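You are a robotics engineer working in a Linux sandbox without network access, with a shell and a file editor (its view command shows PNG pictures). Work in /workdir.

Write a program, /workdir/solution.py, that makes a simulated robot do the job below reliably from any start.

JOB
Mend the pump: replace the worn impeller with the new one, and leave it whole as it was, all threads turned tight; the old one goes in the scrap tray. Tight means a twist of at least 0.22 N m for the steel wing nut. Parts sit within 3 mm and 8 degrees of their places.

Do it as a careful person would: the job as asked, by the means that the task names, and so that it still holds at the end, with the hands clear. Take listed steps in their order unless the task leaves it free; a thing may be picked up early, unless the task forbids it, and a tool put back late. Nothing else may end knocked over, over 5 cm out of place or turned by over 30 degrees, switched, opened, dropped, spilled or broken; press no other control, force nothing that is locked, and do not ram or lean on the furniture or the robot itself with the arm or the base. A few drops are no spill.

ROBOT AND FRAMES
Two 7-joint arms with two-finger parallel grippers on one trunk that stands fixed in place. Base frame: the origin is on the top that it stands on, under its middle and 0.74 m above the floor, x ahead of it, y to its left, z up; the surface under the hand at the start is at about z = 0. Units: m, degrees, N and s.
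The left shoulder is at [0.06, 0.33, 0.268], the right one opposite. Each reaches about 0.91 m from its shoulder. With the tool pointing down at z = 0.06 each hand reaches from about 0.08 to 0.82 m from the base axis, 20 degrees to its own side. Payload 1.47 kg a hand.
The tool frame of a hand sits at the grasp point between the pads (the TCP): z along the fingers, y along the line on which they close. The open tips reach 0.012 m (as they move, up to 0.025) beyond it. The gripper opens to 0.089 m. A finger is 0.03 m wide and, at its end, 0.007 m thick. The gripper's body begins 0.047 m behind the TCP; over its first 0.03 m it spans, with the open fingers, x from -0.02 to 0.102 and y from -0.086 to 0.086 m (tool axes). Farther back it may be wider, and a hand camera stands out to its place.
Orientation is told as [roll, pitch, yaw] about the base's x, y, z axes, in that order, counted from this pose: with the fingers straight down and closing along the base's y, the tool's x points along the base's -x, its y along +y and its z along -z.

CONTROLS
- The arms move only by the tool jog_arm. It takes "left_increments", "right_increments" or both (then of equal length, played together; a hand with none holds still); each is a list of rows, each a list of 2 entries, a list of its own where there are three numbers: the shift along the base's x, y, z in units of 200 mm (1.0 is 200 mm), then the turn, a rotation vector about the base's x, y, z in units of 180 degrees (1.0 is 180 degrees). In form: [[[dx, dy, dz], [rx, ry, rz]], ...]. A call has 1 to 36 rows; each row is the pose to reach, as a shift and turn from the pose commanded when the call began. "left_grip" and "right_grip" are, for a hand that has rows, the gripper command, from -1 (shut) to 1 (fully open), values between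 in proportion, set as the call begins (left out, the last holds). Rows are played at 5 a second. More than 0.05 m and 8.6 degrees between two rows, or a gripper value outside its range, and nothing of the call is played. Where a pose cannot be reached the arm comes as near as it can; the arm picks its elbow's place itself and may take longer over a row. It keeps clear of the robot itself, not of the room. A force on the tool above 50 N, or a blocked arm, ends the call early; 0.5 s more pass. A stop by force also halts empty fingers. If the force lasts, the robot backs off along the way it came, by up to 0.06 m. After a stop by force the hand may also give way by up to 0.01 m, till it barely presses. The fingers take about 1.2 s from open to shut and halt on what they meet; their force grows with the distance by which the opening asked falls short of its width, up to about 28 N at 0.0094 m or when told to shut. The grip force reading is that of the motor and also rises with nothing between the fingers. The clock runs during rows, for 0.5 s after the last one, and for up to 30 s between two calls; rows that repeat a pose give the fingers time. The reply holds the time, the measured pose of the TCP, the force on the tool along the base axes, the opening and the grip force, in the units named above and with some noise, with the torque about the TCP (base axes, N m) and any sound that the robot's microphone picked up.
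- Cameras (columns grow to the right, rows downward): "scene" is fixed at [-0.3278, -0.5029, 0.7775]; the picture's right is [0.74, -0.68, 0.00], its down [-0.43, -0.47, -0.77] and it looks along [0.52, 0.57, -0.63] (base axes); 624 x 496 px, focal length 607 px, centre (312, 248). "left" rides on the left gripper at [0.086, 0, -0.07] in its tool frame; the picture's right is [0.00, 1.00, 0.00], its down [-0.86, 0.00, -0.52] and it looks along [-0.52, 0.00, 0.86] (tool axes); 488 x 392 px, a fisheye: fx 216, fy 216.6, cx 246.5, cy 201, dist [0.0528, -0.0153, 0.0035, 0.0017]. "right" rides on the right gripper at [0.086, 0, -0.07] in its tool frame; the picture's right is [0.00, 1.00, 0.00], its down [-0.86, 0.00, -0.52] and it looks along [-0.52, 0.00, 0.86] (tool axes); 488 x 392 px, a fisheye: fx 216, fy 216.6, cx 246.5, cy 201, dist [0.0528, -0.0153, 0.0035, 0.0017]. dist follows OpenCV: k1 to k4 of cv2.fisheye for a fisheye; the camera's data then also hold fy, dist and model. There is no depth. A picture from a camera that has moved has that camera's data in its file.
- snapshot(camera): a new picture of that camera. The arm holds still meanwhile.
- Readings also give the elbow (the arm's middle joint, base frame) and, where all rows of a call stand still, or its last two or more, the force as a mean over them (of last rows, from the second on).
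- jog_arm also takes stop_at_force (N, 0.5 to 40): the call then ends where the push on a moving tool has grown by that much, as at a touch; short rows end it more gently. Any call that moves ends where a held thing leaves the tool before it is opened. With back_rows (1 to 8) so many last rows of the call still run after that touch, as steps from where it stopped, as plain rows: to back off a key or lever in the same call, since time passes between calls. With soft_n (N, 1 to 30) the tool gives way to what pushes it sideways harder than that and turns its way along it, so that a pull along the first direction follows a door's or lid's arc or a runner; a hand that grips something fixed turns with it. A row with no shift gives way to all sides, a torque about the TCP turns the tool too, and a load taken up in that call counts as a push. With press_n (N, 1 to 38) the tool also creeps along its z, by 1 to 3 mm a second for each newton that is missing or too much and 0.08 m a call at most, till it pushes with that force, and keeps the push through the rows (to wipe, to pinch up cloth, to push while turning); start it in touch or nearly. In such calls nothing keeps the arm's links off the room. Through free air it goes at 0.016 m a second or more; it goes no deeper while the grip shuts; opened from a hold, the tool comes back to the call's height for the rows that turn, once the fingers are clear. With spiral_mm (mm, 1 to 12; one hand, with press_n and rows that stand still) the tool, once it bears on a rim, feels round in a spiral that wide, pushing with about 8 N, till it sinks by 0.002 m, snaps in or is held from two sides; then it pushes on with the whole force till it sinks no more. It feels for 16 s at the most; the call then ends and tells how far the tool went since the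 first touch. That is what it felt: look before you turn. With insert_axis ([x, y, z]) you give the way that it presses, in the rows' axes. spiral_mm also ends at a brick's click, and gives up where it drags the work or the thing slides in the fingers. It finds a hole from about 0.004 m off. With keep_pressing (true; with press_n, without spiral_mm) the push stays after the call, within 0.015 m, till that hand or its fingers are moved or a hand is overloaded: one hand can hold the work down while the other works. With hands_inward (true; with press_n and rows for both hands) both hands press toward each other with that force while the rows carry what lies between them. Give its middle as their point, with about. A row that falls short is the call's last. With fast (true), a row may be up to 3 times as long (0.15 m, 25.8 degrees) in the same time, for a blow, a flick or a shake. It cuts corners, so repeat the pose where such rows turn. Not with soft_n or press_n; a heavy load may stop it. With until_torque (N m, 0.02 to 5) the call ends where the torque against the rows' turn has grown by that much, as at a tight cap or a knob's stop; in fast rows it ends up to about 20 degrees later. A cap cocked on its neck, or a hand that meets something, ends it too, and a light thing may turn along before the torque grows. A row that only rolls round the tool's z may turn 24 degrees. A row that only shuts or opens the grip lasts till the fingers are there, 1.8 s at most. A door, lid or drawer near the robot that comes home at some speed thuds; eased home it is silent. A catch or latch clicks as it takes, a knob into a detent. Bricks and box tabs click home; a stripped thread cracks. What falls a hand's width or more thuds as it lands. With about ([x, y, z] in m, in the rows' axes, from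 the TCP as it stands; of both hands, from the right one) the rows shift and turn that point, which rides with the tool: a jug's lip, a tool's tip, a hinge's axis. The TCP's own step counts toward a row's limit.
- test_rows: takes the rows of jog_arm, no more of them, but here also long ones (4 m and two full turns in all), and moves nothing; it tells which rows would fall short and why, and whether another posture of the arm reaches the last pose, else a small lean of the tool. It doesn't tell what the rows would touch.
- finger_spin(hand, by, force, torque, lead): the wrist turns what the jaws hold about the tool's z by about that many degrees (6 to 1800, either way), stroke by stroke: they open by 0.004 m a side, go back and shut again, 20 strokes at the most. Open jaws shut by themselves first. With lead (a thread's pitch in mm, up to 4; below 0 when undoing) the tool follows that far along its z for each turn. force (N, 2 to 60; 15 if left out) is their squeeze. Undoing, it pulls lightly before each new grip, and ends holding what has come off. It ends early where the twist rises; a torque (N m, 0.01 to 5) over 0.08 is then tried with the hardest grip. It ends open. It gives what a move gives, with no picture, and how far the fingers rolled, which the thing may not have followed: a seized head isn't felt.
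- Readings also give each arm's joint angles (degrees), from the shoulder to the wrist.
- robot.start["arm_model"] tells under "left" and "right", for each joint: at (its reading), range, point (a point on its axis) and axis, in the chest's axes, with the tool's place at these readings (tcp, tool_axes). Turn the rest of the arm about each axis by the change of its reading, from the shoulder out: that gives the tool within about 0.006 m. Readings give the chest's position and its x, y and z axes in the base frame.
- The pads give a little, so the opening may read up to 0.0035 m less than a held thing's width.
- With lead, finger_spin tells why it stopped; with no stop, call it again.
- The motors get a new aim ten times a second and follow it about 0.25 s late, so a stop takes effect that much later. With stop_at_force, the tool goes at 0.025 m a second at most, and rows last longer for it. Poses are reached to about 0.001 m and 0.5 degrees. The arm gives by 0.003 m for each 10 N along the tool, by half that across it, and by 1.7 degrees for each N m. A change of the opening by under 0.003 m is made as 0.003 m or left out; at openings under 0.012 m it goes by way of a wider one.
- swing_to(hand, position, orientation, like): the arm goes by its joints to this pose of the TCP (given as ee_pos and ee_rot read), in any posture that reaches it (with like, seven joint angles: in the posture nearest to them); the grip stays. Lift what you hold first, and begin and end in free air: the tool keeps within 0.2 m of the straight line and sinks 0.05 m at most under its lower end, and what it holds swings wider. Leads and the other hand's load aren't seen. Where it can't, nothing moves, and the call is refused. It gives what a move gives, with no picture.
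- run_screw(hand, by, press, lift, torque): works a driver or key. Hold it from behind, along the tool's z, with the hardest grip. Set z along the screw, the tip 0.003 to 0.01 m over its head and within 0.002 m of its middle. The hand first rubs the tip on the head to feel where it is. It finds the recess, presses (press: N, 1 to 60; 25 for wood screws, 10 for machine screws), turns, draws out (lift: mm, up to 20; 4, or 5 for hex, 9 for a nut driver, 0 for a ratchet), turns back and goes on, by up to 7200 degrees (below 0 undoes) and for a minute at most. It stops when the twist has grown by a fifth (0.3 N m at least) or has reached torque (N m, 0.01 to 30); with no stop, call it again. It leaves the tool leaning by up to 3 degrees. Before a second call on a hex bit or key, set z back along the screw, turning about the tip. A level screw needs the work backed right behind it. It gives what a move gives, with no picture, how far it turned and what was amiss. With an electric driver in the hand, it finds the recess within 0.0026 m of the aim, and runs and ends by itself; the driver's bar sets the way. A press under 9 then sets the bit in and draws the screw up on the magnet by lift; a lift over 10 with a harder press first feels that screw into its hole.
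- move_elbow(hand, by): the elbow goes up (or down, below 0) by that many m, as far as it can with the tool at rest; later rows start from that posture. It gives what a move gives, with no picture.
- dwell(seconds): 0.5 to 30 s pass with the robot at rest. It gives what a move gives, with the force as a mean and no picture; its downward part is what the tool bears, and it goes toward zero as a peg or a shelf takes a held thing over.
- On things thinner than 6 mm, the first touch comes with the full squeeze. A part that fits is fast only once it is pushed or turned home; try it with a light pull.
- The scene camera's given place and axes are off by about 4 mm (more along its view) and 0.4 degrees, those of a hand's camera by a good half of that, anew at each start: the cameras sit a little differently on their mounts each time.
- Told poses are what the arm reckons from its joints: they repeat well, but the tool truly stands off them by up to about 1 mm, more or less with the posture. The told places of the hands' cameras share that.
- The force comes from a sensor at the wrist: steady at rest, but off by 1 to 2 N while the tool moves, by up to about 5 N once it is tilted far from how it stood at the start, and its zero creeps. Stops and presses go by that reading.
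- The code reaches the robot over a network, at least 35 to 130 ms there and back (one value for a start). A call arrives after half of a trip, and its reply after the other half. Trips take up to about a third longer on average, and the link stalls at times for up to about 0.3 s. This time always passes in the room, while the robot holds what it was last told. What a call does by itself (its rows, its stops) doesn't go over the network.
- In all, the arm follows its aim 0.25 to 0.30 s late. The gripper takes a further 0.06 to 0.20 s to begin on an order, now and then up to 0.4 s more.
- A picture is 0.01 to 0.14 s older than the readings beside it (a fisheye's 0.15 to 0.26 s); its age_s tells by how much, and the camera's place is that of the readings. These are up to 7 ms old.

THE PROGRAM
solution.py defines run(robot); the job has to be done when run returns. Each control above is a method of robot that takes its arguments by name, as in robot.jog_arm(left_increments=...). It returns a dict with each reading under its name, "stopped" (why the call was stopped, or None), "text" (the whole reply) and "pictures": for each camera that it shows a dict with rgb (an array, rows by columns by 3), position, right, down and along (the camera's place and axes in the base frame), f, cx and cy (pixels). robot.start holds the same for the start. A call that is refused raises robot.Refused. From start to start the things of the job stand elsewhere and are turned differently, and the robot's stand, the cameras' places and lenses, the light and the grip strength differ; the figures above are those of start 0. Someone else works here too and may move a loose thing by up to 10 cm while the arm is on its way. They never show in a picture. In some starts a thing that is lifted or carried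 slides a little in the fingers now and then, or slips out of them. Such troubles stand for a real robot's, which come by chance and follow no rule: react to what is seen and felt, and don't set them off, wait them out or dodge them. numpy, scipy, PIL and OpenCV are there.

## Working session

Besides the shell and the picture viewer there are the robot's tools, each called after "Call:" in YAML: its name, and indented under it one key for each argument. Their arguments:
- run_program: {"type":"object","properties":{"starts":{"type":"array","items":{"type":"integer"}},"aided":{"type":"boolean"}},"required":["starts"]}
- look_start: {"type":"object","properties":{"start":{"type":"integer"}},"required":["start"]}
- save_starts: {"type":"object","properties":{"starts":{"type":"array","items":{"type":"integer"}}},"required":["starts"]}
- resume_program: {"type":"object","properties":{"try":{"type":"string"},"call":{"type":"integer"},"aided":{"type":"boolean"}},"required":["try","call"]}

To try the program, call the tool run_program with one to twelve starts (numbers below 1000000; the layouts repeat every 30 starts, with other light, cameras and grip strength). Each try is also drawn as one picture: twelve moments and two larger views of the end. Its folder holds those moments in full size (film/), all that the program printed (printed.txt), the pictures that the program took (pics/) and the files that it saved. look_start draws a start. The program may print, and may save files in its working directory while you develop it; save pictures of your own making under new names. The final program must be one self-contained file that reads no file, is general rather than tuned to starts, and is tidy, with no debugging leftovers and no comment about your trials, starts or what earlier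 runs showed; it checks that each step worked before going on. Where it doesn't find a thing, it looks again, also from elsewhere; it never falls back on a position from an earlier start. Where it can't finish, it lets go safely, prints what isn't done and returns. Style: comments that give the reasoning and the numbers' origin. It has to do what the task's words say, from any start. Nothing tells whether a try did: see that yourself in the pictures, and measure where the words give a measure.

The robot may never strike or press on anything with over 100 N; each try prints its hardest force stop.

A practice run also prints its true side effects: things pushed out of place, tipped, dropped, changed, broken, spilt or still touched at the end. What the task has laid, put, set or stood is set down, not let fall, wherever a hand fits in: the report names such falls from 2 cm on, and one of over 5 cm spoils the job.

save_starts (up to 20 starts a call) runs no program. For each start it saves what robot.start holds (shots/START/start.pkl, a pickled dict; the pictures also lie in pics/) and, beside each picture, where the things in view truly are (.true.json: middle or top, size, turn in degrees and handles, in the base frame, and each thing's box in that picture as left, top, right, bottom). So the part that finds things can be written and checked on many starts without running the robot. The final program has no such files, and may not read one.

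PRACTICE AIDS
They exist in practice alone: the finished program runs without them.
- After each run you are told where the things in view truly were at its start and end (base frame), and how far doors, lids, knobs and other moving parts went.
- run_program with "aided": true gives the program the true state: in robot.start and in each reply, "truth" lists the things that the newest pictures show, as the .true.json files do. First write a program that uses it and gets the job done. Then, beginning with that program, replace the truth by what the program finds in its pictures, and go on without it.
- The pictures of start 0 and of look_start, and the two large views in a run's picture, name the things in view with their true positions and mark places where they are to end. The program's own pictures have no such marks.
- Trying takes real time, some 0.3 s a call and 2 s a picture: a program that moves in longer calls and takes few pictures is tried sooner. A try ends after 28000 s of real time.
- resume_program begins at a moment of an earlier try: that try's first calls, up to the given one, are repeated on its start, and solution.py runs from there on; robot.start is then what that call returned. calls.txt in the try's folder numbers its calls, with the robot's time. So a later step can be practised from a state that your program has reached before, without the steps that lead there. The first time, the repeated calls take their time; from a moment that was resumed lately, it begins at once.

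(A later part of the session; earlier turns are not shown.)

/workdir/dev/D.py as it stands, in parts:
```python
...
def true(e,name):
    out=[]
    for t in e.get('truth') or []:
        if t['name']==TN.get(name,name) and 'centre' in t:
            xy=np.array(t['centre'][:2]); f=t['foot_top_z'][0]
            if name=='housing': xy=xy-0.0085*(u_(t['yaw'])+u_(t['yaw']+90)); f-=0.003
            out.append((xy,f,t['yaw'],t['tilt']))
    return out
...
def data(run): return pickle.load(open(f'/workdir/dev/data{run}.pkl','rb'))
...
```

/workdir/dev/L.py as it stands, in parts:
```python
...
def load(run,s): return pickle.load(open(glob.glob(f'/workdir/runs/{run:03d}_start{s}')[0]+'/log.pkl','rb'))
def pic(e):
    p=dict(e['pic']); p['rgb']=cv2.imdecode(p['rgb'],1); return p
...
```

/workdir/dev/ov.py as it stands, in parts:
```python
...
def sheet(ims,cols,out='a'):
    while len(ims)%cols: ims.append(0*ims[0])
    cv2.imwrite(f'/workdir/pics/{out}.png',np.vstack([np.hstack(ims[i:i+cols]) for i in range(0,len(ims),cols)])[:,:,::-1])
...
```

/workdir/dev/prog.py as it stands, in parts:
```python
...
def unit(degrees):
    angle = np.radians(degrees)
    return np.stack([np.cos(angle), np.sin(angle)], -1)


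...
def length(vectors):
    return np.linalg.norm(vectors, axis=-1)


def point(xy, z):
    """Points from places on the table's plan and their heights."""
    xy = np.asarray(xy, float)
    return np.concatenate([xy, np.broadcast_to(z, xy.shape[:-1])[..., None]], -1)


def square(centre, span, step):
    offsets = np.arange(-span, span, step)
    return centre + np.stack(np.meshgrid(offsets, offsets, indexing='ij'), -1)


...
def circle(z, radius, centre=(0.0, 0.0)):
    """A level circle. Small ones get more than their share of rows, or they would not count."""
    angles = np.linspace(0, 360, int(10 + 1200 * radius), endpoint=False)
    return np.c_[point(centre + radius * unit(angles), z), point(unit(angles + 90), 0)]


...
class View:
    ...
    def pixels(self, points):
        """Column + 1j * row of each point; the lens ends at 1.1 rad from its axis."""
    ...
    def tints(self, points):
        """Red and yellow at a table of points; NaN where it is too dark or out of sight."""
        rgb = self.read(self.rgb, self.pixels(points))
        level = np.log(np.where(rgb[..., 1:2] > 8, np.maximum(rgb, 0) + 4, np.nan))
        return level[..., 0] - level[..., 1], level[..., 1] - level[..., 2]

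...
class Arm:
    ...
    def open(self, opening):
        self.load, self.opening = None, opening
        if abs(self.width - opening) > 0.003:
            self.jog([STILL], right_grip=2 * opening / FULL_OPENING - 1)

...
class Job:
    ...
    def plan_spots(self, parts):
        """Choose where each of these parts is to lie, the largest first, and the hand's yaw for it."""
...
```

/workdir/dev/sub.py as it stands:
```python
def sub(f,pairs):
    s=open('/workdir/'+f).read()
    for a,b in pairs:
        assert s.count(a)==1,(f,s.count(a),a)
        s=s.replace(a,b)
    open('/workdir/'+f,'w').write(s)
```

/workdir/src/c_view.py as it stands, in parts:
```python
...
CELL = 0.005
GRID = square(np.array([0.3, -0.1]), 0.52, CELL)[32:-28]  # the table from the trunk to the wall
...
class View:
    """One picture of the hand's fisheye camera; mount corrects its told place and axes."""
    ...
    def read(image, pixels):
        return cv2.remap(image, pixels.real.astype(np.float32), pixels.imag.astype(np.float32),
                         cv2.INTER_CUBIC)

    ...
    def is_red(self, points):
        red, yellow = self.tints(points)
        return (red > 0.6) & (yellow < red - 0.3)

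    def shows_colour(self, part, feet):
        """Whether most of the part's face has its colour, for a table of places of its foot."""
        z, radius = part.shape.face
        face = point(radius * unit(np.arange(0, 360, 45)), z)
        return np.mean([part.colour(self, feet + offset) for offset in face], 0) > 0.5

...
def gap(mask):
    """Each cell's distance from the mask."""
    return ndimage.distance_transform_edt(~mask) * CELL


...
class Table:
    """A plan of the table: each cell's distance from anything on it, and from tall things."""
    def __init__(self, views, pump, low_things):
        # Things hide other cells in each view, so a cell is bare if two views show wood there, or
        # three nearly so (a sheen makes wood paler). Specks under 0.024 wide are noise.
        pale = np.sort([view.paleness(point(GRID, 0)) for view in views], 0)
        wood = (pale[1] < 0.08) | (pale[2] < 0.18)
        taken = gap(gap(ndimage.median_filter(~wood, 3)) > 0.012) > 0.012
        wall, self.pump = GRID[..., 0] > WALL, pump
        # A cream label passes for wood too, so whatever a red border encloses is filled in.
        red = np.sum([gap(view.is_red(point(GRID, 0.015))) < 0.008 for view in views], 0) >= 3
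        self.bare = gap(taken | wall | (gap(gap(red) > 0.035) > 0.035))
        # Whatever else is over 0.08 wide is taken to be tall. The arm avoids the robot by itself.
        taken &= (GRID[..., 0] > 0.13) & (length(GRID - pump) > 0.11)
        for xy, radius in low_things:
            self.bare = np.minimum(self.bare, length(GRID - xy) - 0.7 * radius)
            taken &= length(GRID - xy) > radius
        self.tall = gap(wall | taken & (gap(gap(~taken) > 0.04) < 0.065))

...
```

```bash
cd /workdir; sed -n 290,560p src/e_job.py; cat src/f_run.py; cat dev/harness.py dev/s11.py dev/mock.py dev/D.py dev/L.py dev/sub.py
```

```text
        arm, target = self.arm, point(part.xy, part.foot + part.hold)
        arm.open(part.opening)
        self.travel(backed_off(target, yaw, arm.lean, 0.045), yaw, arm.lean)
        if arm.feel(target - arm.pos, 5, step=0.005):
            raise Trouble(f'the fingers met something on their way to the {part.name}')
        arm.settle(target, yaw)
        arm.grip(part)

    def let_go(self, part):
        self.arm.open(part.opening)
        self.arm.back_off(0.045)

    def lift_off(self, part):
        """Draw the held part off its studs or shaft; the cap pops off with about half this pull."""
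        z = part.clear + part.hold + 0.008
        if self.arm.pos[2] < z and self.arm.feel_to(z, 20, step=0.005):
            self.let_go(part)
            raise Trouble(f'the {part.name} sticks')
        part.fitted = False

    def pick_up(self, part):
        if not part.fitted:
            self.find_loose(part)
            self.grasp(part, self.arm.yaw + (self.wings_off(part) if part.is_nut else 0))
        elif part.is_nut:
            self.unscrew(part)
            self.lift_off(part)
        else:
            self.find_on_pump(part, part.hand_yaw, part.lean)
            self.grasp(part, self.arm.yaw)
            self.lift_off(part)

    def wings_off(self, nut):
        """The turn from the hand to the nut's wings, unless the hand stands off them for room."""
        off = wrap(nut.yaw - self.arm.yaw, 180)
        return off * (self.table.hand_room(nut.xy, self.arm.yaw + off, self.arm.lean) >= 0)

    def set_down(self, part, xy, floor):
        """Lower the part till it bears, and only then let go."""
        arm, z, before = self.arm, floor + part.hold, self.arm.yaw
        self.travel(point(xy, z + 0.065), part.hand_yaw, part.lean)
        if arm.feel_to(z + 0.012, 4, step=0.006) and arm.pos[2] > z + 0.016:
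            self.table.mark(xy)
            part.spot = None
            raise Trouble(f'something lies where the {part.name} was to go')
        arm.feel_to(z - 0.005, 2.5, step=0.002)
        part.foot, part.yaw = floor, part.yaw + arm.yaw - before
        self.let_go(part)

    def sink(self, part, rest, within):
        """Lower the held part till its foot is at rest; where it bears on a rim, feel for the hole."""
        arm, z = self.arm, rest + part.hold
        for tries_left in (2, 1, 0):
            arm.feel_to(z - 0.004, 4, step=0.003)
            if arm.pos[2] < z + within:
                return True
            if tries_left:
                arm.spiral()
        return False

    def click_home(self):
        """Push the cap on, 3 N more at a time. It takes about 11 N; at 21 it slides in the fingers."""
        arm, idle, depth = self.arm, self.arm.push, 0.0
        while not arm.snapped and arm.push < idle + 17 and depth < 0.01:
            arm.nudge(-0.001)
            depth += 0.001
        arm.nudge(max(depth - 0.001, 0))
        return arm.snapped

    # -- the wing nuts

    def turn(self, nut, degrees, step=23.0, torque=1.0):
        """Turn the held nut, following its thread; true if it resisted with that torque."""
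        arm, before = self.arm, self.arm.yaw
        resisted = arm.roll(degrees, PITCH * degrees / 360, step, until_torque=torque)
        nut.turns += (arm.yaw - before) / 360
        # Under load the wings lag some 9 degrees behind the pads.
        nut.foot, nut.yaw = self.home(nut)[2], arm.yaw - 9 * np.sign(degrees) * resisted
        return resisted

    def stroke(self, nut, sense, most=360, step=23.0, torque=1.0):
        """Take the nut afresh and turn it as far as the wrist goes with ease; sense 1 undoes it."""
        arm, middle = self.arm, easy_yaw(nut.xy)
        start = middle - 35 * sense
        start += wrap(nut.yaw - start, 180)
        target = point(nut.xy, nut.foot + nut.hold)
        if length(arm.pos - target) > 0.01:
            self.grasp(nut, start)
        else:
            arm.open(nut.opening)
            arm.roll(start - arm.yaw)
            arm.settle(target, within=0.0008)
            arm.grip(nut)
        return self.turn(nut, sense * min(most, abs(middle + 90 * sense - start)), step, torque)

    def is_fast(self):
        """Try the held nut with a light pull."""
        z = self.arm.pos[2]
        fast = self.arm.feel(UP * 0.003, 3, step=0.0015)
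        if fast:
            self.arm.nudge(z - self.arm.pos[2])
        return fast

    def unscrew(self, nut):
        self.find_on_pump(nut)
        while nut.turns < THREAD_TURNS + 3:
            if self.stroke(nut, 1):
                raise Trouble(f'the {nut.name} will not turn')
            if nut.turns > THREAD_TURNS - 1.5 and not self.is_fast():
                nut.turns = THREAD_TURNS
                return
        raise Trouble(f'the {nut.name} does not come off')

    def screw_on(self, nut):
        """Start the thread with a light push, and run the nut down to a turn above its seat."""
        nut.turns = THREAD_TURNS
        self.sink(nut, self.home(nut)[2], 0.001)
        self.arm.nudge(-0.0005)
        # A free nut takes next to no torque; 0.15 N m means that it is cocked.
        if self.turn(nut, -220, torque=0.15) or not self.is_fast():
            return False
        nut.fitted = True
        while nut.turns > 1.05 and not self.stroke(nut, -1, 360 * (nut.turns - 1), torque=0.15):
            pass
        return True

    # -- the steps

    def lay_aside(self, part):
        self.plan_spots([other for other in self.nuts + self.covers if other.fitted or other is part])
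        self.pick_up(part)
        self.set_down(part, part.spot, 0.0)
        self.find_loose(part)

    def is_scrapped(self, part):
        self.find_tray()
        self.find_loose(part)
        return length(part.xy - self.tray) < 0.035

    def scrap(self, part):
        if not part.fitted and self.is_scrapped(part):
            return
        hand = self.hand_pose(part, np.r_[self.tray, TRAY_FLOOR, 0])
        if not hand:
            raise Trouble('the scrap tray is out of reach')
        part.hand_yaw, part.lean = hand
        self.pick_up(part)
        self.find_tray()
        self.set_down(part, self.tray, TRAY_FLOOR)
        if not self.is_scrapped(part):
            raise Trouble(f'the {part.name} does not lie in the tray')

    def put_on(self, part):
        arm, loose = self.arm, not part.fitted
        self.pick_up(part)
        if loose:
            part.spot, part.hand_yaw = part.xy, arm.yaw
        xy, turn = self.home(part)[:2], self.turn_home(part, part.yaw)
        # A nut starts with the wrist wound back, so that its first stroke is a long one.
        yaw = easy_yaw(xy) + 110 if part.is_nut else arm.yaw + turn
        above = point(xy, part.clear + part.hold + 0.008)
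        self.travel(above, yaw, part.lean)
        arm.settle(above, yaw)
        part.yaw += turn
        arm.snapped = False
        if part.is_nut:
            seated = self.screw_on(part)
        else:
            seated = self.sink(part, part.seat, 0.0025) and (part is not self.cap or self.click_home())
        if not seated:
            raise Trouble(f'the {part.name} does not go on')
        part.fitted = True
        self.let_go(part)
        self.find_on_pump(part)
        if abs(self.turn_home(part, part.yaw)) > 8:
            raise Trouble(f'the {part.name} sits turned')

    def tighten(self, nut, torque, step):
        """Short rows end the turn gently, as the stop comes 0.25 s late."""
        self.find_on_pump(nut)
        for _ in range(10):
            if self.stroke(nut, -1, 36 * step - 1, step, torque):
                self.let_go(nut)
                return
        raise Trouble(f'the {nut.name} does not get tight')

    def steps(self):
        """The job as a list of what to do, the step that does it, and the part that it is done to."""
        yield 'find the pump, the tray and the new impeller', lambda _: self.survey(), None
        for part in self.nuts + self.covers:
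            yield f'take off the {part.name}', self.lay_aside, part
        yield 'put the worn impeller in the tray', self.scrap, self.worn
        yield 'see that the shaft is bare', lambda _: self.find_on_pump(self.motor), None
        for part in [self.new] + self.covers[::-1] + self.nuts:
            yield f'put on the {part.name}', self.put_on, part
        # In rounds, so that the gasket is drawn down evenly. Each nut eases the others, so the last
        # round is made twice.
        for torque, step in ((0.1, 8), (0.25, 5), (TIGHT, 4), (TIGHT, 4)):
            tighten = partial(self.tighten, torque=torque, step=step)
            for nut in self.nuts:
                yield f'tighten the {nut.name} to {torque} N m', tighten, nut
        yield 'see that the worn impeller is still in the tray', self.scrap, self.worn

    # -- when something goes wrong

    def free_hand(self):
        """Lay down what the hand holds, unless it is fast on the pump, and come clear."""
        arm, part = self.arm, self.arm.load
        if part is None:
            arm.open(arm.opening)
            arm.back_off(max(OVER_PUMP + FINGER_TIP - arm.pos[2], 0))
        elif part.is_nut and self.is_fast():
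            self.let_go(part)
        else:
            if length(part.xy - self.pump) < 0.08:
                self.lift_off(part)
            if part.spot is None:
                self.plan_spots([part])
            self.set_down(part, part.spot, 0.0)

    def take_stock(self, part):
        """See whether the part is on the pump after all, and where the pump is now."""
        part.fitted = length(part.xy - self.pump) < 0.12 and self.sits_on_pump(part)
        if part.is_nut or not part.fitted:
            self.find_on_pump(self.top())

    def persist(self, step, part):
        """Try a step till it works; true if it did."""
        for attempt in range(TRIES):
            try:
                if attempt:
                    self.free_hand()
                    if part:
                        self.take_stock(part)
                step(part)
                return True
            except (Trouble, self.robot.Refused) as trouble:
                print(f'Trouble: {trouble}')
        return False

    def withdraw(self):
        """Leave the hand empty and clear; a load that can't be put away is set down where it is."""
        arm, failures = self.arm, (Trouble, self.robot.Refused)
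        with suppress(*failures):
            self.free_hand()
        with suppress(*failures):
            if arm.load:
                arm.feel_to(arm.load.hold - 0.005, 3, step=0.004)
                self.let_go(arm.load)
        with suppress(*failures):
            self.travel(*LOOKOUTS[0], 0.0)

    def clear_left_arm(self):
        """The left hand waits out to its own side, at its height, clear of the right one's work."""
        shift = np.array([0.3, 0.5, 0.38]) - self.robot.start['left_ee_pos']
        steps = int(length(shift) / 0.04) + 1
        rows = [(shift * (i + 1) / steps, np.zeros(3)) for i in range(steps)]
        self.robot.jog_arm(left_increments=increments(rows))

    def mend(self):
        self.clear_left_arm()
        left = list(self.steps())
        while left and self.persist(*left[0][1:]):
            left.pop(0)
        self.withdraw()
        print('Not done: ' + '; '.join(step[0] for step in left) if left else 'The pump is mended.')


def run(robot):
    Job(robot).mend()
import pickle, time, traceback
class Logged:
    def __init__(s, robot):
        s._r = robot; s.start = robot.start; s.Refused = robot.Refused; s.log = []; s.tag = ''; s.t0 = time.time()
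        s.truth = robot.start.get('truth'); s.time = 0
    def note(s, *a):
        print('%d/%.0fs/%.0f' % (len(s.log), s.time, time.time() - s.t0), *a, flush=True)
    def save(s):
        pickle.dump(s.log, open('log.pkl', 'wb'))
    def __getattr__(s, name):
        def call(**k):
            o = getattr(s._r, name)(**k)
            e = {a: b for a, b in o.items() if a not in ('pictures', 'text') and not a.startswith(('left', 'chest'))}
            e['text'] = [l for l in o['text'].split('\n') if not l.startswith(('left_', 'right_', 'time', 'chest', 'left joints allow', 'right joints allow', 'stops so far'))]
            e['call'] = name; e['tag'] = s.tag
            e['args'] = {a: (b if 'increments' not in a else (len(b), b[-1])) for a, b in k.items()}
            if name == 'snapshot':
                p = dict(o['pictures'][k['camera']]); p['rgb'] = cv2.imencode('.png', p['rgb'])[1]; e['pic'] = p
            if o.get('truth') is not None:
                s.truth = o['truth']; e['truth'] = [t for t in o['truth'] if 'mailer' not in t['name']]
            s.time = o.get('time', s.time)
            s.log.append(e)
            return o
        return call
from D import *
import prog as P, time
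from prog import *
import ov
np.set_printoptions(precision=2,suppress=True,linewidth=200)
D=data(19); ims=[]
for s,S in D.items():
    class R: start=None
    J=Job(R); it=iter(S[:9])
    J.look=lambda *a:View(pic(next(it)),J.mount)
    t0=time.time(); J.survey(); dt=time.time()-t0
    e=S[4]; tp=true(e,'strainer')[0][0]
    o=[s,(J.pump-tp-e['off'])*1e3,round(J.studs,2),(J.mount-e['mount'])*1e3,(J.tray-true(S[2],'scrap tray')[0][0])*1e3,(J.new.xy-true(S[2],'new impeller')[0][0])*1e3,round(dt,1)]
    for e in S:
        if e['tag']=='tray':
            t=View(pic(e),J.mount).tray(); o+=['tray',None if t is None else (t-true(e,'scrap tray')[0][0])*1e3]
    print(*o)
    J.plan_spots(J.nuts+J.covers)
    im=np.zeros(GRID.shape[:2]+(3,),np.uint8)+200; im[J.table.bare<=0]=(90,90,90); im[J.table.tall==0]=(150,0,0)
    k=2; im=cv2.resize(im,None,fx=k,fy=k,interpolation=0)
    px=lambda p:tuple(((p-GRID[0,0])/CELL*k).astype(int)[::-1].tolist())
    for p in J.nuts+J.covers:
        cv2.circle(im,px(p.spot),int(p.shape.radius/CELL*k),(0,0,255),1); cv2.line(im,px(p.spot),px(p.spot-0.1*unit(p.hand_yaw)),(0,150,0),1)
    im=np.ascontiguousarray(im[::-1,::-1]); cv2.putText(im,str(s),(5,30),0,0.7,(255,255,0),2); ims.append(im)
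ov.sheet(ims,4)
import sys,glob,pickle,os; sys.path[:0]=['/workdir']
import solution as S
from solution import *
st=pickle.load(open('shots/0/start.pkl','rb'))
pics=[pickle.load(open(f,'rb'))['pic'] for f in sorted(glob.glob('runs/018_start0/snap_*'))]
os.chdir('/tmp')
class M:
    Refused=RuntimeError
    def __init__(s):
        s.start=st; s.p=np.array(st['right_ee_pos']); s.yaw=0; s.R=Rotation.identity(); s.w=0.089; s.n=0; s.held=None; s.t=0
        C=np.array([0.175,0.05])
        s.T=[dict(name=n,xy=np.array(xy),z=z,yaw=-90,hold=h,w=w,seat=z) for n,xy,z,h,w in [('steel wing nut',C+0.062*unit(120*k),0.167,0.0285,0.0145) for k in range(3)]+[('pump strainer',C,0.139,0.057,0.03),('wear ring',C,0.148,0.028,0.0564),('pump housing',C,0.1,0.065,0.0496),('impeller cap',C,0.139,0.0275,0.018),('worn impeller',C,0.112,0.04,0.0212),('new impeller',(0.053,-0.136),0,0.04,0.0212),('scrap tray',(0.225,-0.113),0,9,0),('pump motor',C,0,9,0)]]
    def out(s,stop=None,text=''):
        tr=[dict(name=t['name'],centre=[*(t['xy']+(0.0085*unit(t['yaw']+90)+0.0085*unit(t['yaw']))*('hous' in t['name'])),0],foot_top_z=[t['z'],0],yaw=t['yaw'],tilt=0) for t in s.T]
        j7=easy_yaw(s.p)-s.yaw; assert abs(j7)<150 or s.t<8,j7
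        return dict(right_ee_pos=s.p.tolist(),right_ee_rot=s.R.as_euler('xyz',degrees=True).tolist(),right_grip_width=s.w,right_wrist_force=[0,0,0],stopped=stop,text=text,truth=tr,time=s.t,**{'right_joint angles':[0]*6+[j7]})
    def jog_arm(s,right_increments=None,right_grip=None,**k):
        if not right_increments: return s.out()
        r=np.array(right_increments); assert len(r)<=36; s.t+=0.5+len(r)*0.2; stop=None; text=''
        d=np.diff(np.r_[np.zeros((1,2,3)),r],axis=0); assert (length(d[:,0])*0.2<0.05).all(); assert (length(d[:,1])*180<(24 if abs(d[:,1,:2]).max()==0 else 8.6)).all()
        if right_grip is not None:
            s.t+=1
            if right_grip==-1:
                s.held=min(s.T,key=lambda t:length(point(t['xy'],t['z']+t['hold'])-s.p)); s.w=s.held['w']
            else: s.held=None; s.w=(right_grip+1)/2*0.089
        sh,tu=r[-1,0]*0.2,r[-1,1]*180; h=s.held
        if h:
            on=length(h['xy']-[0.175,0.05])<0.07
            if 'nut' in h['name'] and on and h['z']<0.173:
                if 'stop_at_force' in k and sh[2]>0: stop='f'; sh*=0
                if 'until_torque' in k and h['z']+sh[2]<0.167: stop='t'; f=(0.167-h['z'])/sh[2]; sh*=f; tu*=f
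            if 'stop_at_force' in k and sh[2]<0:
                rest=(0.1728 if 'nut' in h['name'] else 0.112 if 'ler' == h['name'][-3:] else h['seat']) if on else 0
                if h['z']+sh[2]<rest: sh[2]=rest-h['z']; stop='f'
            if 'cap' in h['name'] and h['z']<0.138: text='snap'
            h['xy']=h['xy']+sh[:2]; h['z']+=sh[2]; h['yaw']+=tu[2]
        s.p=s.p+sh; s.R=Rotation.from_rotvec(tu,degrees=True)*s.R; s.yaw+=tu[2]
        return s.out(stop,text)
    def dwell(s,seconds): return s.out()
    def test_rows(s,**k): return dict(text='every row is in reach')
    def snapshot(s,camera):
        s.n+=1; o=s.out(); o['pictures']={camera:pics[[0,0,1,2,3,4,5,6,7][(s.n-1)%9]]}; return o
run(M())
"""dataset access"""
import sys,os; sys.path[:0]=['/workdir/dev']
from L import *
import v1
from v0 import View as V0
def u_(a): return np.array([np.cos(np.radians(a)),np.sin(np.radians(a))])
TN={'wing nut':'steel wing nut','strainer':'pump strainer','housing':'pump housing'}
def true(e,name):
    out=[]
    for t in e.get('truth') or []:
        if t['name']==TN.get(name,name) and 'centre' in t:
            xy=np.array(t['centre'][:2]); f=t['foot_top_z'][0]
            if name=='housing': xy=xy-0.0085*(u_(t['yaw'])+u_(t['yaw']+90)); f-=0.003
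            out.append((xy,f,t['yaw'],t['tilt']))
    return out
def build(run):
    D={}
    for d in sorted(glob.glob(f'/workdir/runs/{run:03d}_start*')):
        s=int(d.split('start')[1]); L=load(run,s); S=[]
        for i,e in enumerate(L):
            if 'pic' in e and e['args']['camera']=='right':
                e=dict(e); e['i']=i; e['read']={k:v for k,v in L[i-1].items() if k.startswith('right')}; e['s']=s; S.append(e)
        C=[e for e in S if e['tag']=='calib']
        x,_=v1.calib([V0(pic(e)) for e in C],true(C[0],'strainer')[0][0])
        for e in S: e['mount']=x[2:8]; e['off']=x[:2]-true(C[0],'strainer')[0][0]
        D[s]=S
    pickle.dump(D,open(f'/workdir/dev/data{run}.pkl','wb'))
def data(run): return pickle.load(open(f'/workdir/dev/data{run}.pkl','rb'))
if __name__=='__main__': build(int(sys.argv[1]))
import pickle,cv2,numpy as np,glob,sys
def load(run,s): return pickle.load(open(glob.glob(f'/workdir/runs/{run:03d}_start{s}')[0]+'/log.pkl','rb'))
def pic(e):
    p=dict(e['pic']); p['rgb']=cv2.imdecode(p['rgb'],1); return p
def tr(e,name): return [t for t in e.get('truth') or [] if name in t['name'] and 'centre' in t]
def show(L,a,b,name=None):
    for i in range(a,min(b,len(L))):
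        e=L[i]
        if 'right_ee_pos' not in e: print(i,e['call'],e['tag']); continue
        A=e['args']; r=A.get('right_increments'); o={k[:5]:v for k,v in A.items() if 'incr' not in k}
        t=sorted(tr(e,name),key=lambda t:np.hypot(*(np.array(t['centre'][:2])-e['right_ee_pos'][:2])))[:1] if name else []
        print(i,e['time'],(r[0],np.round(np.array(r[1][0])*200,1).tolist(),round(r[1][1][2]*180,1)) if r else e['call'],o or '',e['right_ee_pos'],e['right_ee_rot'][2],'F',e['right_wrist_force'],'w',e['right_grip_width'],[x.split('):')[-1][:28] for x in e['text']] or '',*[(x['centre'][:2],x['foot_top_z'][0],x['yaw'],x['tilt']) for x in t])
if __name__=='__main__':
    a=sys.argv; show(load(int(a[1]),int(a[2])),int(a[3]),int(a[4]),a[5] if len(a)>5 else None)
def sub(f,pairs):
    s=open('/workdir/'+f).read()
    for a,b in pairs:
        assert s.count(a)==1,(f,s.count(a),a)
        s=s.replace(a,b)
    open('/workdir/'+f,'w').write(s)
```

```bash
cd /workdir; cat src/[a-e]_*.py > dev/prog.py; cat dev/s12.py dev/ov.py; cd dev; time python s11.py; nproc; free -g
```

```text
from D import *
import prog as P, time
from prog import *
import ov
D=data(19); ims=[]; M=pickle.load(open('dev/m19.pkl','rb'))
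for s in (11,13,22,28,20,9):
    S=D[s]; V=[View(pic(S[i]),M[s]) for i in(0,1,2,3,4,6,8)]
    pale=np.sort([v.paleness(point(GRID,0)) for v in V],0); wood=(pale[1]<0.08)|(pale[2]<0.18)
    red=np.sum([v.is_red(point(GRID,0.008)) for v in V],0)>=2
    a=np.clip(V[0].read(V[0].rgb,V[0].pixels(point(GRID,0.0))),0,255).astype(np.uint8)
    b=np.dstack([~wood*200]*3).astype(np.uint8); b[red]=(255,0,0)
    im=np.hstack([a[::-1,::-1][:,110:],b[::-1,::-1][:,110:]])
    ims.append(cv2.resize(im,None,fx=3,fy=3,interpolation=0))
ov.sheet(ims,3)
import sys; sys.path.insert(0,'dev')
from v1 import *
def crop(v,c,z,half,rims=(),size=480,gam=0.7,label=''):
    res=2*half/size
    im=v.plane(c,half,z,res)[:size,:size]
    im=(255*(np.clip(np.nan_to_num(im),0,255)/255)**gam).astype(np.uint8).copy()
    for rim in rims:
        zz,r=rim[:2]; o=np.array(rim[2:] or (0,0))
        n=max(12,int(r/res/1.5)); p=np.c_[np.array(c[:2])+o+r*unit(np.arange(n)*2*np.pi/n),np.full(n,zz)]
        q=v.eye+(p-v.eye)*((z-v.eye[2])/(zz-v.eye[2]))
        for x,y,_ in q:
            i,j=int(round((c[0]+half-x)/res)),int(round((c[1]+half-y)/res))
            if 0<=i<size-1 and 0<=j<size-1: im[i:i+2,j:j+2]=[0,255,0]
    cv2.putText(im,label,(3,14),0,0.45,(255,255,0),1)
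    return im
def sheet(ims,cols,out='a'):
    while len(ims)%cols: ims.append(0*ims[0])
    cv2.imwrite(f'/workdir/pics/{out}.png',np.vstack([np.hstack(ims[i:i+cols]) for i in range(0,len(ims),cols)])[:,:,::-1])
if __name__=='__main__':
    M=pickle.load(open('dev/mounts.pkl','rb'))[0]
    def V(r,n): return View(snap(glob.glob(f'runs/{r}_start0/snap_{n:02d}_*')[0])['pic'],M)
    C=[0.1744,0.0506]
    st=[(0.175,0.003,*(0.062*unit(a))) for a in np.radians([0,120,240])]
    ims=[crop(V('008',20),C,0.14,0.1,[(0.162,0.0285),(0.162,0.015),(0.139,0.053),(0.1,0.074)]+st),
     crop(V('009',4),C,0.14,0.1,[(0.155,0.025),(0.155,0.02),(0.139,0.053),(0.1,0.074)]+st),
     crop(V('009',9),C,0.12,0.1,[(0.151,0.009),(0.114,0.038),(0.106,0.046),(0.1,0.074)]+st),
     crop(V('010',13),C,0.11,0.1,[(0.147,0.004),(0.112,0.012),(0.106,0.046),(0.1,0.074)]+st),
     crop(V('012',8),C,0.12,0.06,[(0.147,0.004),(0.138,0.011),(0.114,0.038),(0.106,0.046),(0.1,0.074)]+st),
     crop(V('009',8),[0.401,-0.411],0.04,0.11,[(0.055,0.025),(0.055,0.02),(0.039,0.053),(0.003,0.056)]),
     crop(V('008',19),[0.519,-0.32],0.028,0.1,[(0.028,0.073),(0.05,0.015)],gam=0.5),
     crop(V('009',3),[0.409,-0.235],0.014,0.05,[(0.014,0.0285),(0.014,0.015)]),
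     crop(V('008',15),[0.33,-0.32],0.012,0.05,[(0.012,0.0075,0,-0.022),(0.012,0.0075,0,0.03)])]
    sheet(ims,3)
11 [0.24 0.59] -0.46 [ 0.25  0.18 -0.22 -0.48  0.75  0.58] [ 0.1 -3.8] [-1.59  1.74] 13.9 tray [-0.52 -2.13]
12 [0.14 0.27] 0.0 [-0.28  0.51 -0.24 -1.57 -1.24 -0.42] [-1.07 -2.59] [-0.06 -0.2 ] 13.2
13 [0.28 0.27] -0.17 [ 0.26  0.04 -0.11  0.06  0.85  0.36] [-1.5 -1. ] [-0.7   0.97] 14.6 tray [-1.5 -1. ]
14 [0.2  0.32] 0.08 [ 0.46  0.58 -0.51 -1.82  1.78  1.42] [-0.75 -0.75] [-1.24  0.26] 13.8 tray [-2.5 -1. ]
16 [0.33 0.34] 0.25 [ 0.15  1.   -0.34 -3.75  0.44  0.43] [-0.91 -1.97] [-0.17  1.16] 13.5 tray [ 0.75 -2.75]
19 [0.45 0.49] -0.03 [ 0.15  0.75 -0.5  -2.7   0.33  0.51] [-2.5 -3. ] [-2.5   1.35] 13.5 tray [ 0.5 -1.5]
20 [0.2  0.51] -0.11 [ 0.26  0.32 -0.46 -0.64  1.02  0.5 ] [-0.71 -1.52] [-2.44  0.31] 13.8 tray [-1.22  0.53]
22 [0.25 0.49] -0.29 [ 0.27  0.5  -0.52 -1.53  1.02  0.72] [ 0.5 -0.5] [-0.51  3.07] 12.9 tray [ 0.5 -0.5]
26 [0.32 0.56] -0.04 [-0.19  0.83 -0.57 -3.22 -0.95 -0.55] [-0.14 -0.03] [-1.81 -0.05] 12.3
28 [0.18 0.27] 0.08 [ 0.16  0.54 -0.2  -1.86  0.22 -0.05] [ 1.12 -0.42] [0.43 2.45] 12.9 tray [7.  0.5]
7 [0.3  0.42] -0.29 [-0.18  0.71 -0.41 -2.48 -0.96 -0.45] [ 2.9 -1.2] [1.48 0.67] 12.6
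9 [0.38 0.46] 0.1 [ 0.18  0.43 -0.59 -0.81  0.68  0.22] [1.5 3.5] [-1.53  0.88] 10.5 tray [-3.5 -1.5]
2
               total        used        free      shared  buff/cache   available
Mem:               3           0           3           0           0           3
Swap:              0           0           0
real	2m40.014s
user	2m43.066s
sys	0m4.524s
```

View /workdir/start0/pics/000_scene.png

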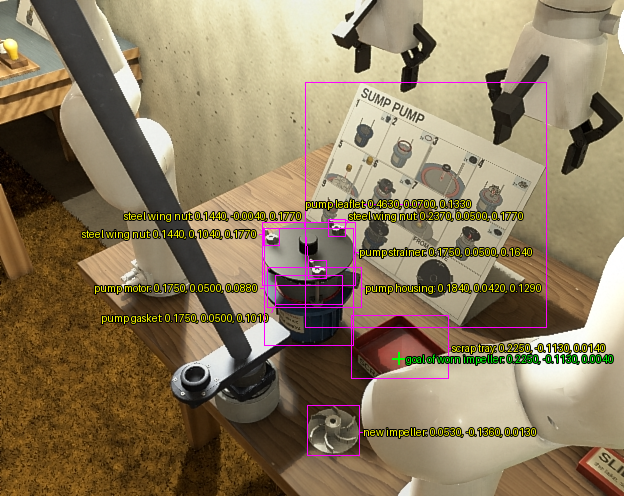

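View /workdir/pics/a.png

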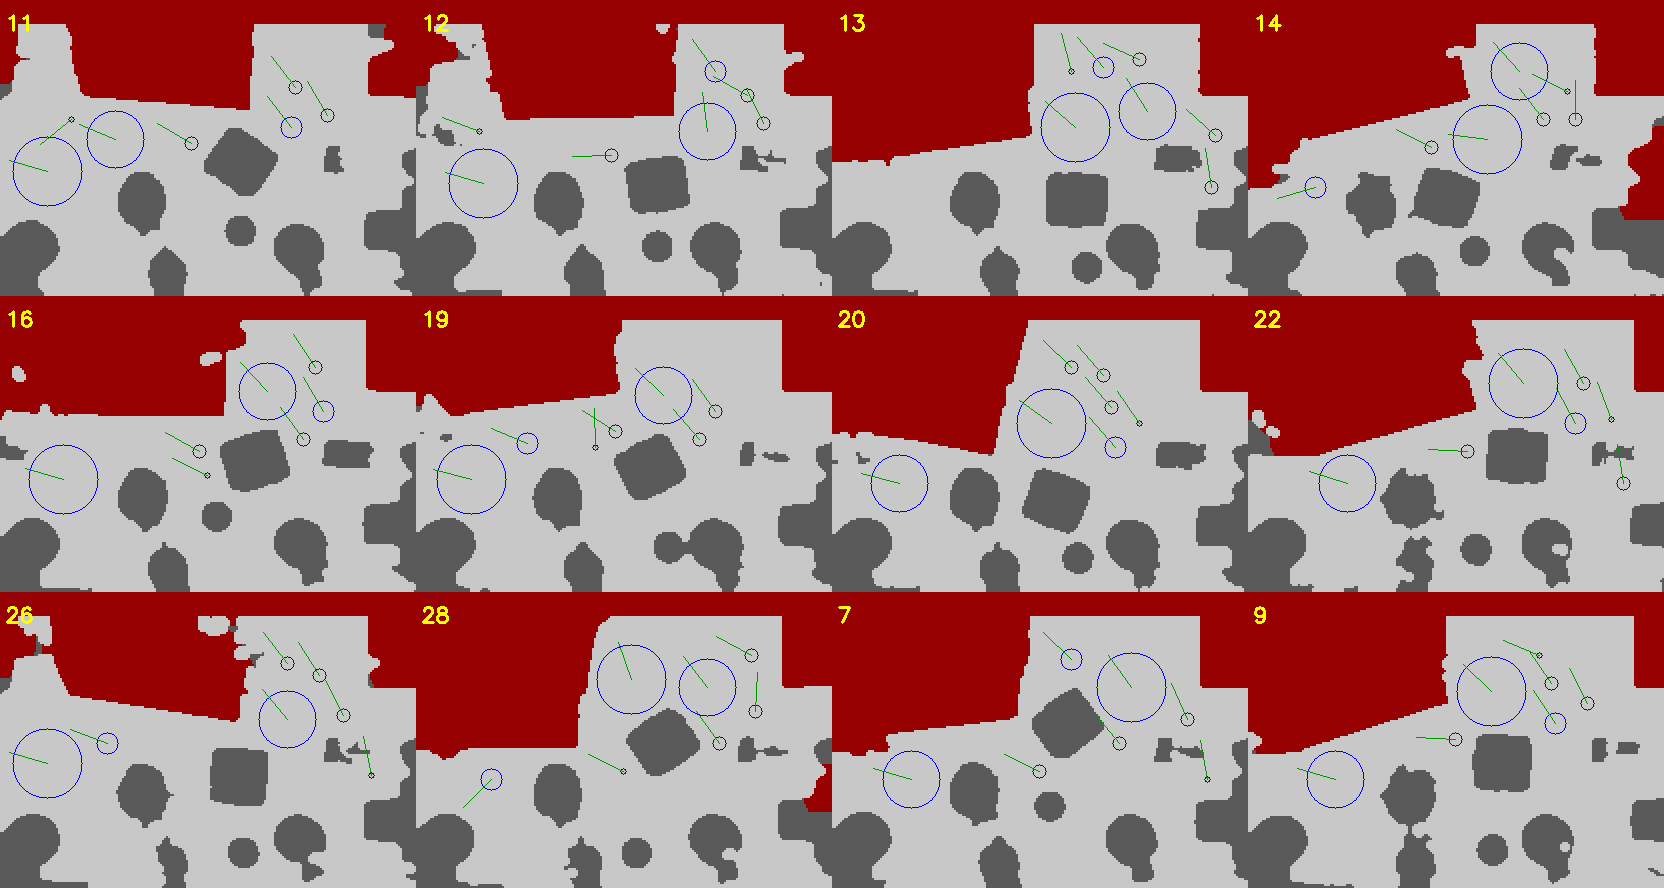

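```bash
cd /workdir; sed -i "s#'dev/m19.pkl'#'/workdir/dev/m19.pkl'#" dev/s12.py; cd dev; python - <<'E'
import re
s=open('s12.py').read().replace("ov.sheet(ims,3)","ov.sheet(ims,3,'b')")
open('s12.py','w').write(s)
E
time python s12.py
```

```text
real	0m2.986s
user	0m2.813s
sys	0m0.315s
```

View /workdir/pics/b.png

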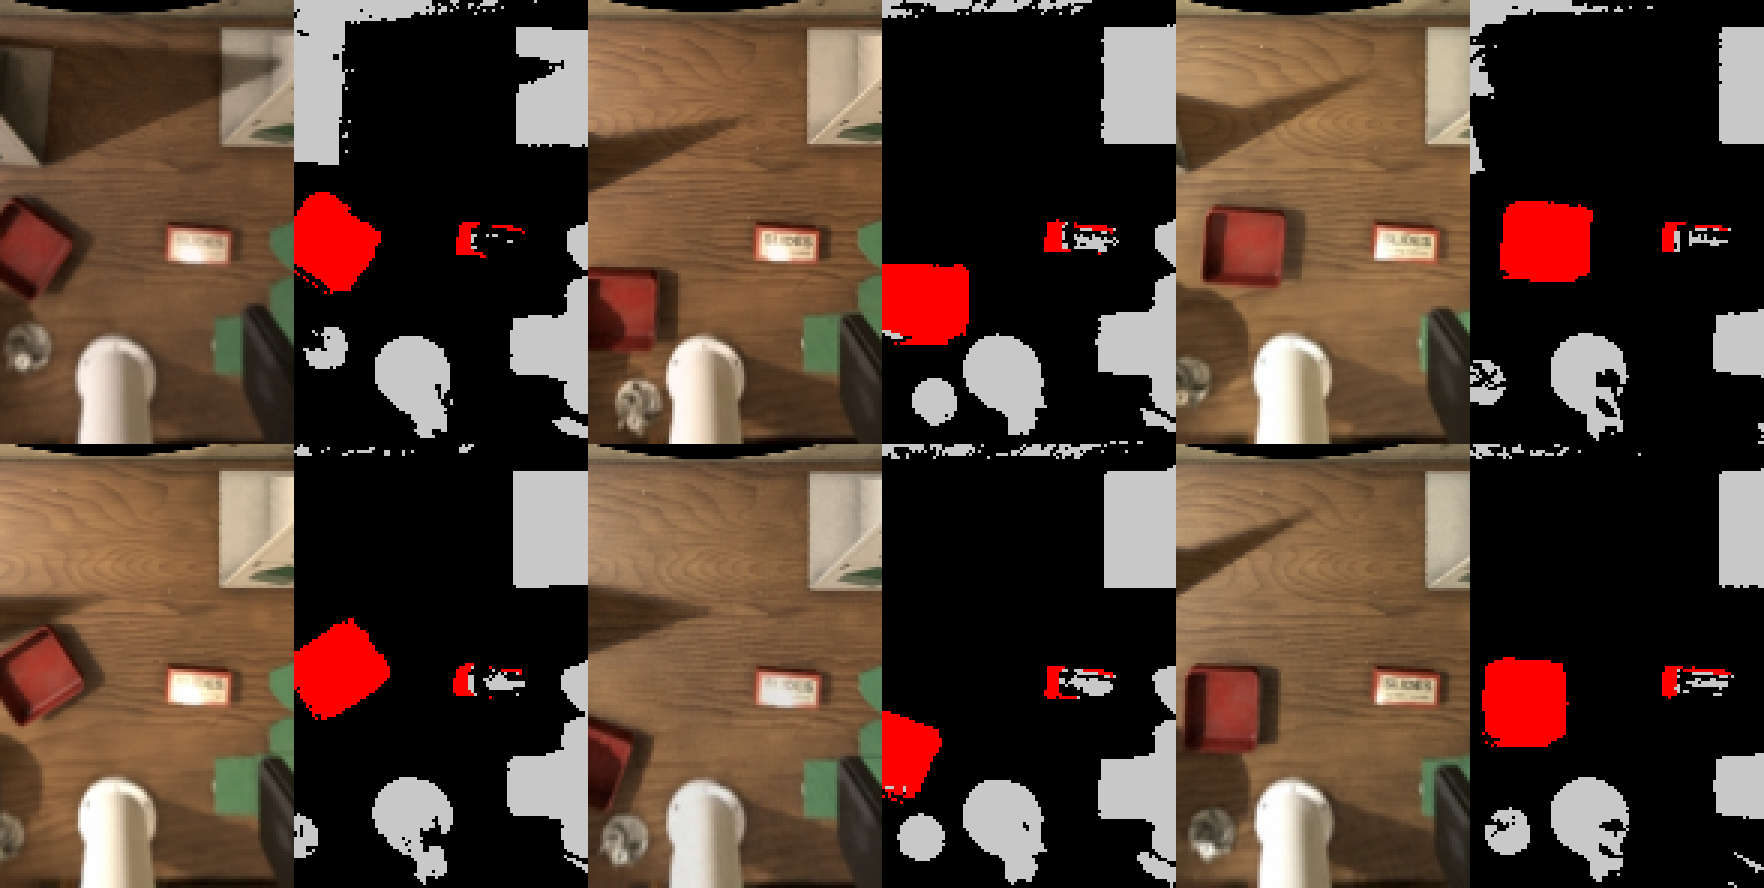

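```bash
cd /workdir; python - <<'E'
import sys; sys.path.insert(0,'dev')
from sub import sub
sub('src/c_view.py',[("""        # A cream label passes for wood too, so whatever a red border encloses is filled in.
        red = np.sum([gap(view.is_red(point(GRID, 0.015))) < 0.008 for view in views], 0) >= 3
""","""        # A cream label passes for wood too, so whatever a red border encloses is filled in. Such
        # a thin line shows only from nearby.
        red = np.any([view.is_red(point(GRID, 0.015)) & (length(GRID - view.eye[:2]) < 0.3)
                      for view in views], 0)
""")])
E
cat src/[a-e]_*.py > dev/prog.py
cat > dev/s13.py <<'E'
from D import *
import prog as P, time
from prog import *
import ov
D=data(19); ims=[]; M=pickle.load(open('/workdir/dev/m19.pkl','rb'))
for s,S in D.items():
    class R: start=None
    J=Job(R); V=[View(pic(S[i]),M[s]) for i in(0,1,2,3,4,6,8)]
    J.pump=true(S[4],'strainer')[0][0]; J.tray=true(S[2],'scrap tray')[0][0]; J.new.xy=true(S[2],'new impeller')[0][0]
    J.table=Table(V,J.pump,[(J.tray,0.1),(J.new.xy,0.055)])
    J.plan_spots(J.nuts+J.covers)
    im=np.zeros(GRID.shape[:2]+(3,),np.uint8)+200; im[J.table.bare<=0]=(90,90,90); im[J.table.tall==0]=(150,0,0)
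    k=2; im=cv2.resize(im,None,fx=k,fy=k,interpolation=0)
    px=lambda p:tuple(((p-GRID[0,0])/CELL*k).astype(int)[::-1].tolist())
    for p in J.nuts+J.covers:
        cv2.circle(im,px(p.spot),int(p.shape.radius/CELL*k),(0,0,255),1); cv2.line(im,px(p.spot),px(p.spot-0.1*unit(p.hand_yaw)),(0,150,0),1)
    im=np.ascontiguousarray(im[::-1,::-1]); cv2.putText(im,str(s),(5,30),0,0.7,(255,255,0),2); ims.append(im)
ov.sheet(ims,4)
E
cd dev; time python s13.py
```

```text
real	0m7.016s
user	0m6.799s
sys	0m0.370s
```

View /workdir/pics/a.png

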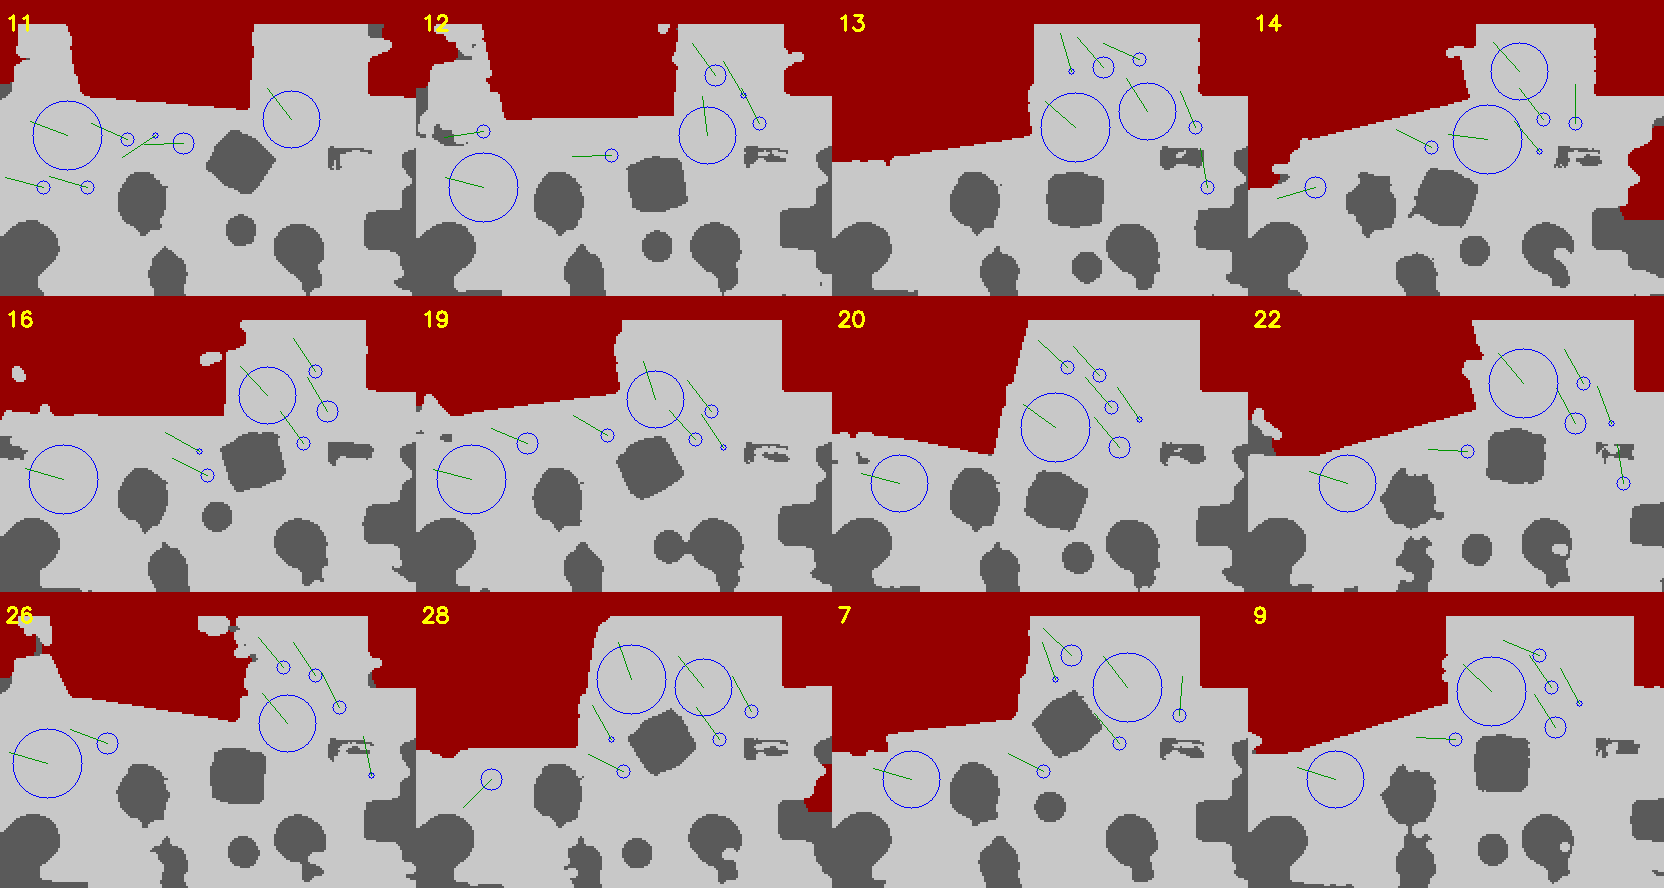

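```bash
cd /workdir/dev; cat > s14.py <<'E'
from D import *
from prog import *
import ov
np.set_printoptions(precision=2,suppress=True,linewidth=220)
D=data(19); M=pickle.load(open('/workdir/dev/m19.pkl','rb')); ims=[]
for s in (11,22,9,14,19,26):
    S=D[s]
    for i in (0,1):
        v=View(pic(S[i]),M[s]); c=np.array([0.28,-0.46 if s!=22 and s!=9 else -0.51]); 
        g=square(c,0.1,0.002); P=point(g,0.015); r,y=v.tints(P); rgb=v.read(v.rgb,v.pixels(P))
        a=np.clip(rgb,0,255).astype(np.uint8); b=np.dstack([np.clip(np.nan_to_num(r-y)*300+100,0,255)]*3).astype(np.uint8); b[(r-y>0.1)]=(255,0,0)
        ims.append(cv2.resize(np.hstack([a[::-1,::-1],b[::-1,::-1]]),None,fx=2,fy=2,interpolation=0))
    print(s,[ (t['name'],t.get('centre'),t.get('size')) for t in S[0]['truth'] if 'slide' in t['name']])
ov.sheet(ims,4)
E
python s14.py
```

```text
11 [('slide box', [0.28, -0.46, 0.01], [0.1, 0.054, 0.019])]
22 [('slide box', [0.28, -0.51, 0.01], [0.1, 0.054, 0.019])]
9 [('slide box', [0.28, -0.51, 0.01], [0.1, 0.054, 0.019])]
14 [('slide box', [0.28, -0.41, 0.01], [0.1, 0.054, 0.019])]
19 [('slide box', [0.28, -0.46, 0.01], [0.1, 0.054, 0.019])]
26 [('slide box', [0.28, -0.46, 0.01], [0.1, 0.054, 0.019])]
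```

View /workdir/pics/a.png

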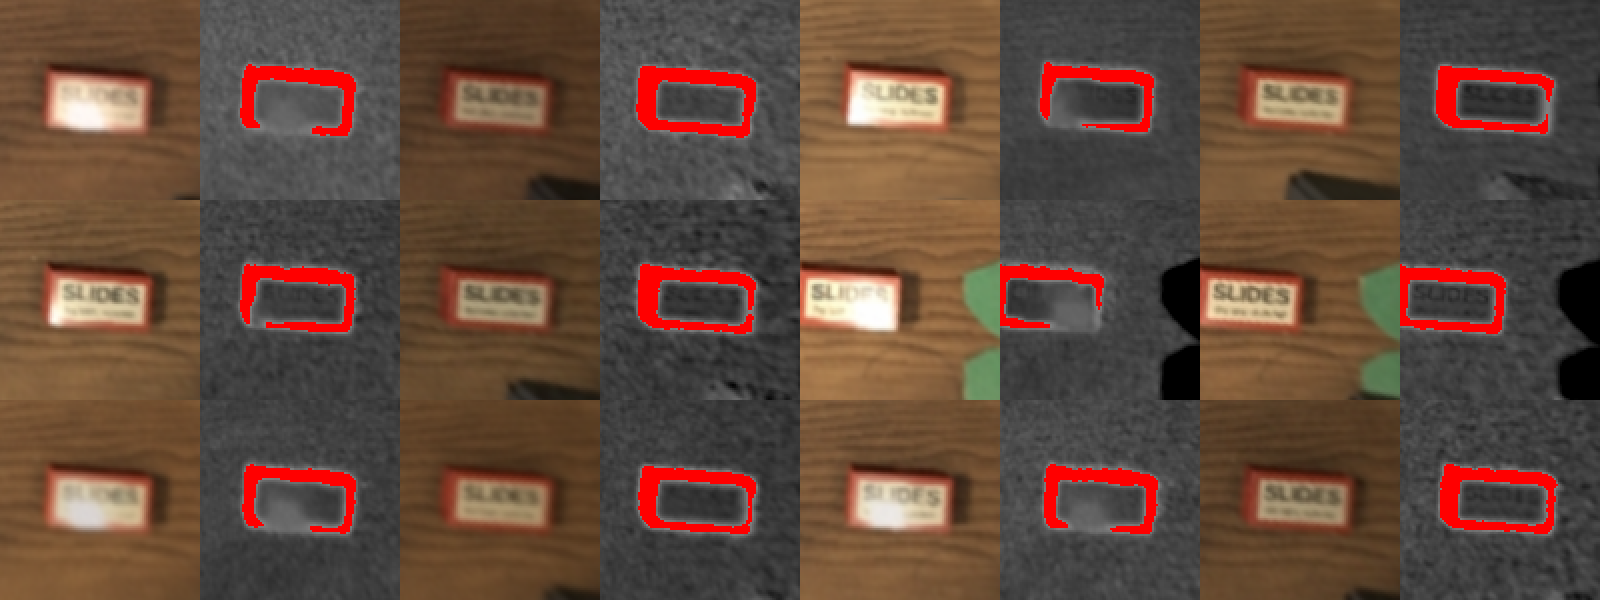

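```bash
cd /workdir; python - <<'E'
import sys; sys.path.insert(0,'dev')
from sub import sub
sub('src/c_view.py',[("""        red = np.any([view.is_red(point(GRID, 0.015)) & (length(GRID - view.eye[:2]) < 0.3)
                      for view in views], 0)
""","""        red = np.any([view.is_reddish(point(GRID, 0.015)) & (length(GRID - view.eye[:2]) < 0.3)
                      for view in views], 0)
"""),
("""    def shows_colour(""","""    def is_reddish(self, points):
        \"\"\"Redder than most of these points: enough for a line that is blurred with its ground.\"\"\"
        red, yellow = self.tints(points)
        return (red - yellow > np.nanmedian(red - yellow) + 0.25) & (red > 0.3)

    def shows_colour(""")])
E
cat src/[a-e]_*.py > dev/prog.py; cd dev; time python s13.py
```

```text
real	0m7.010s
user	0m6.788s
sys	0m0.415s
```

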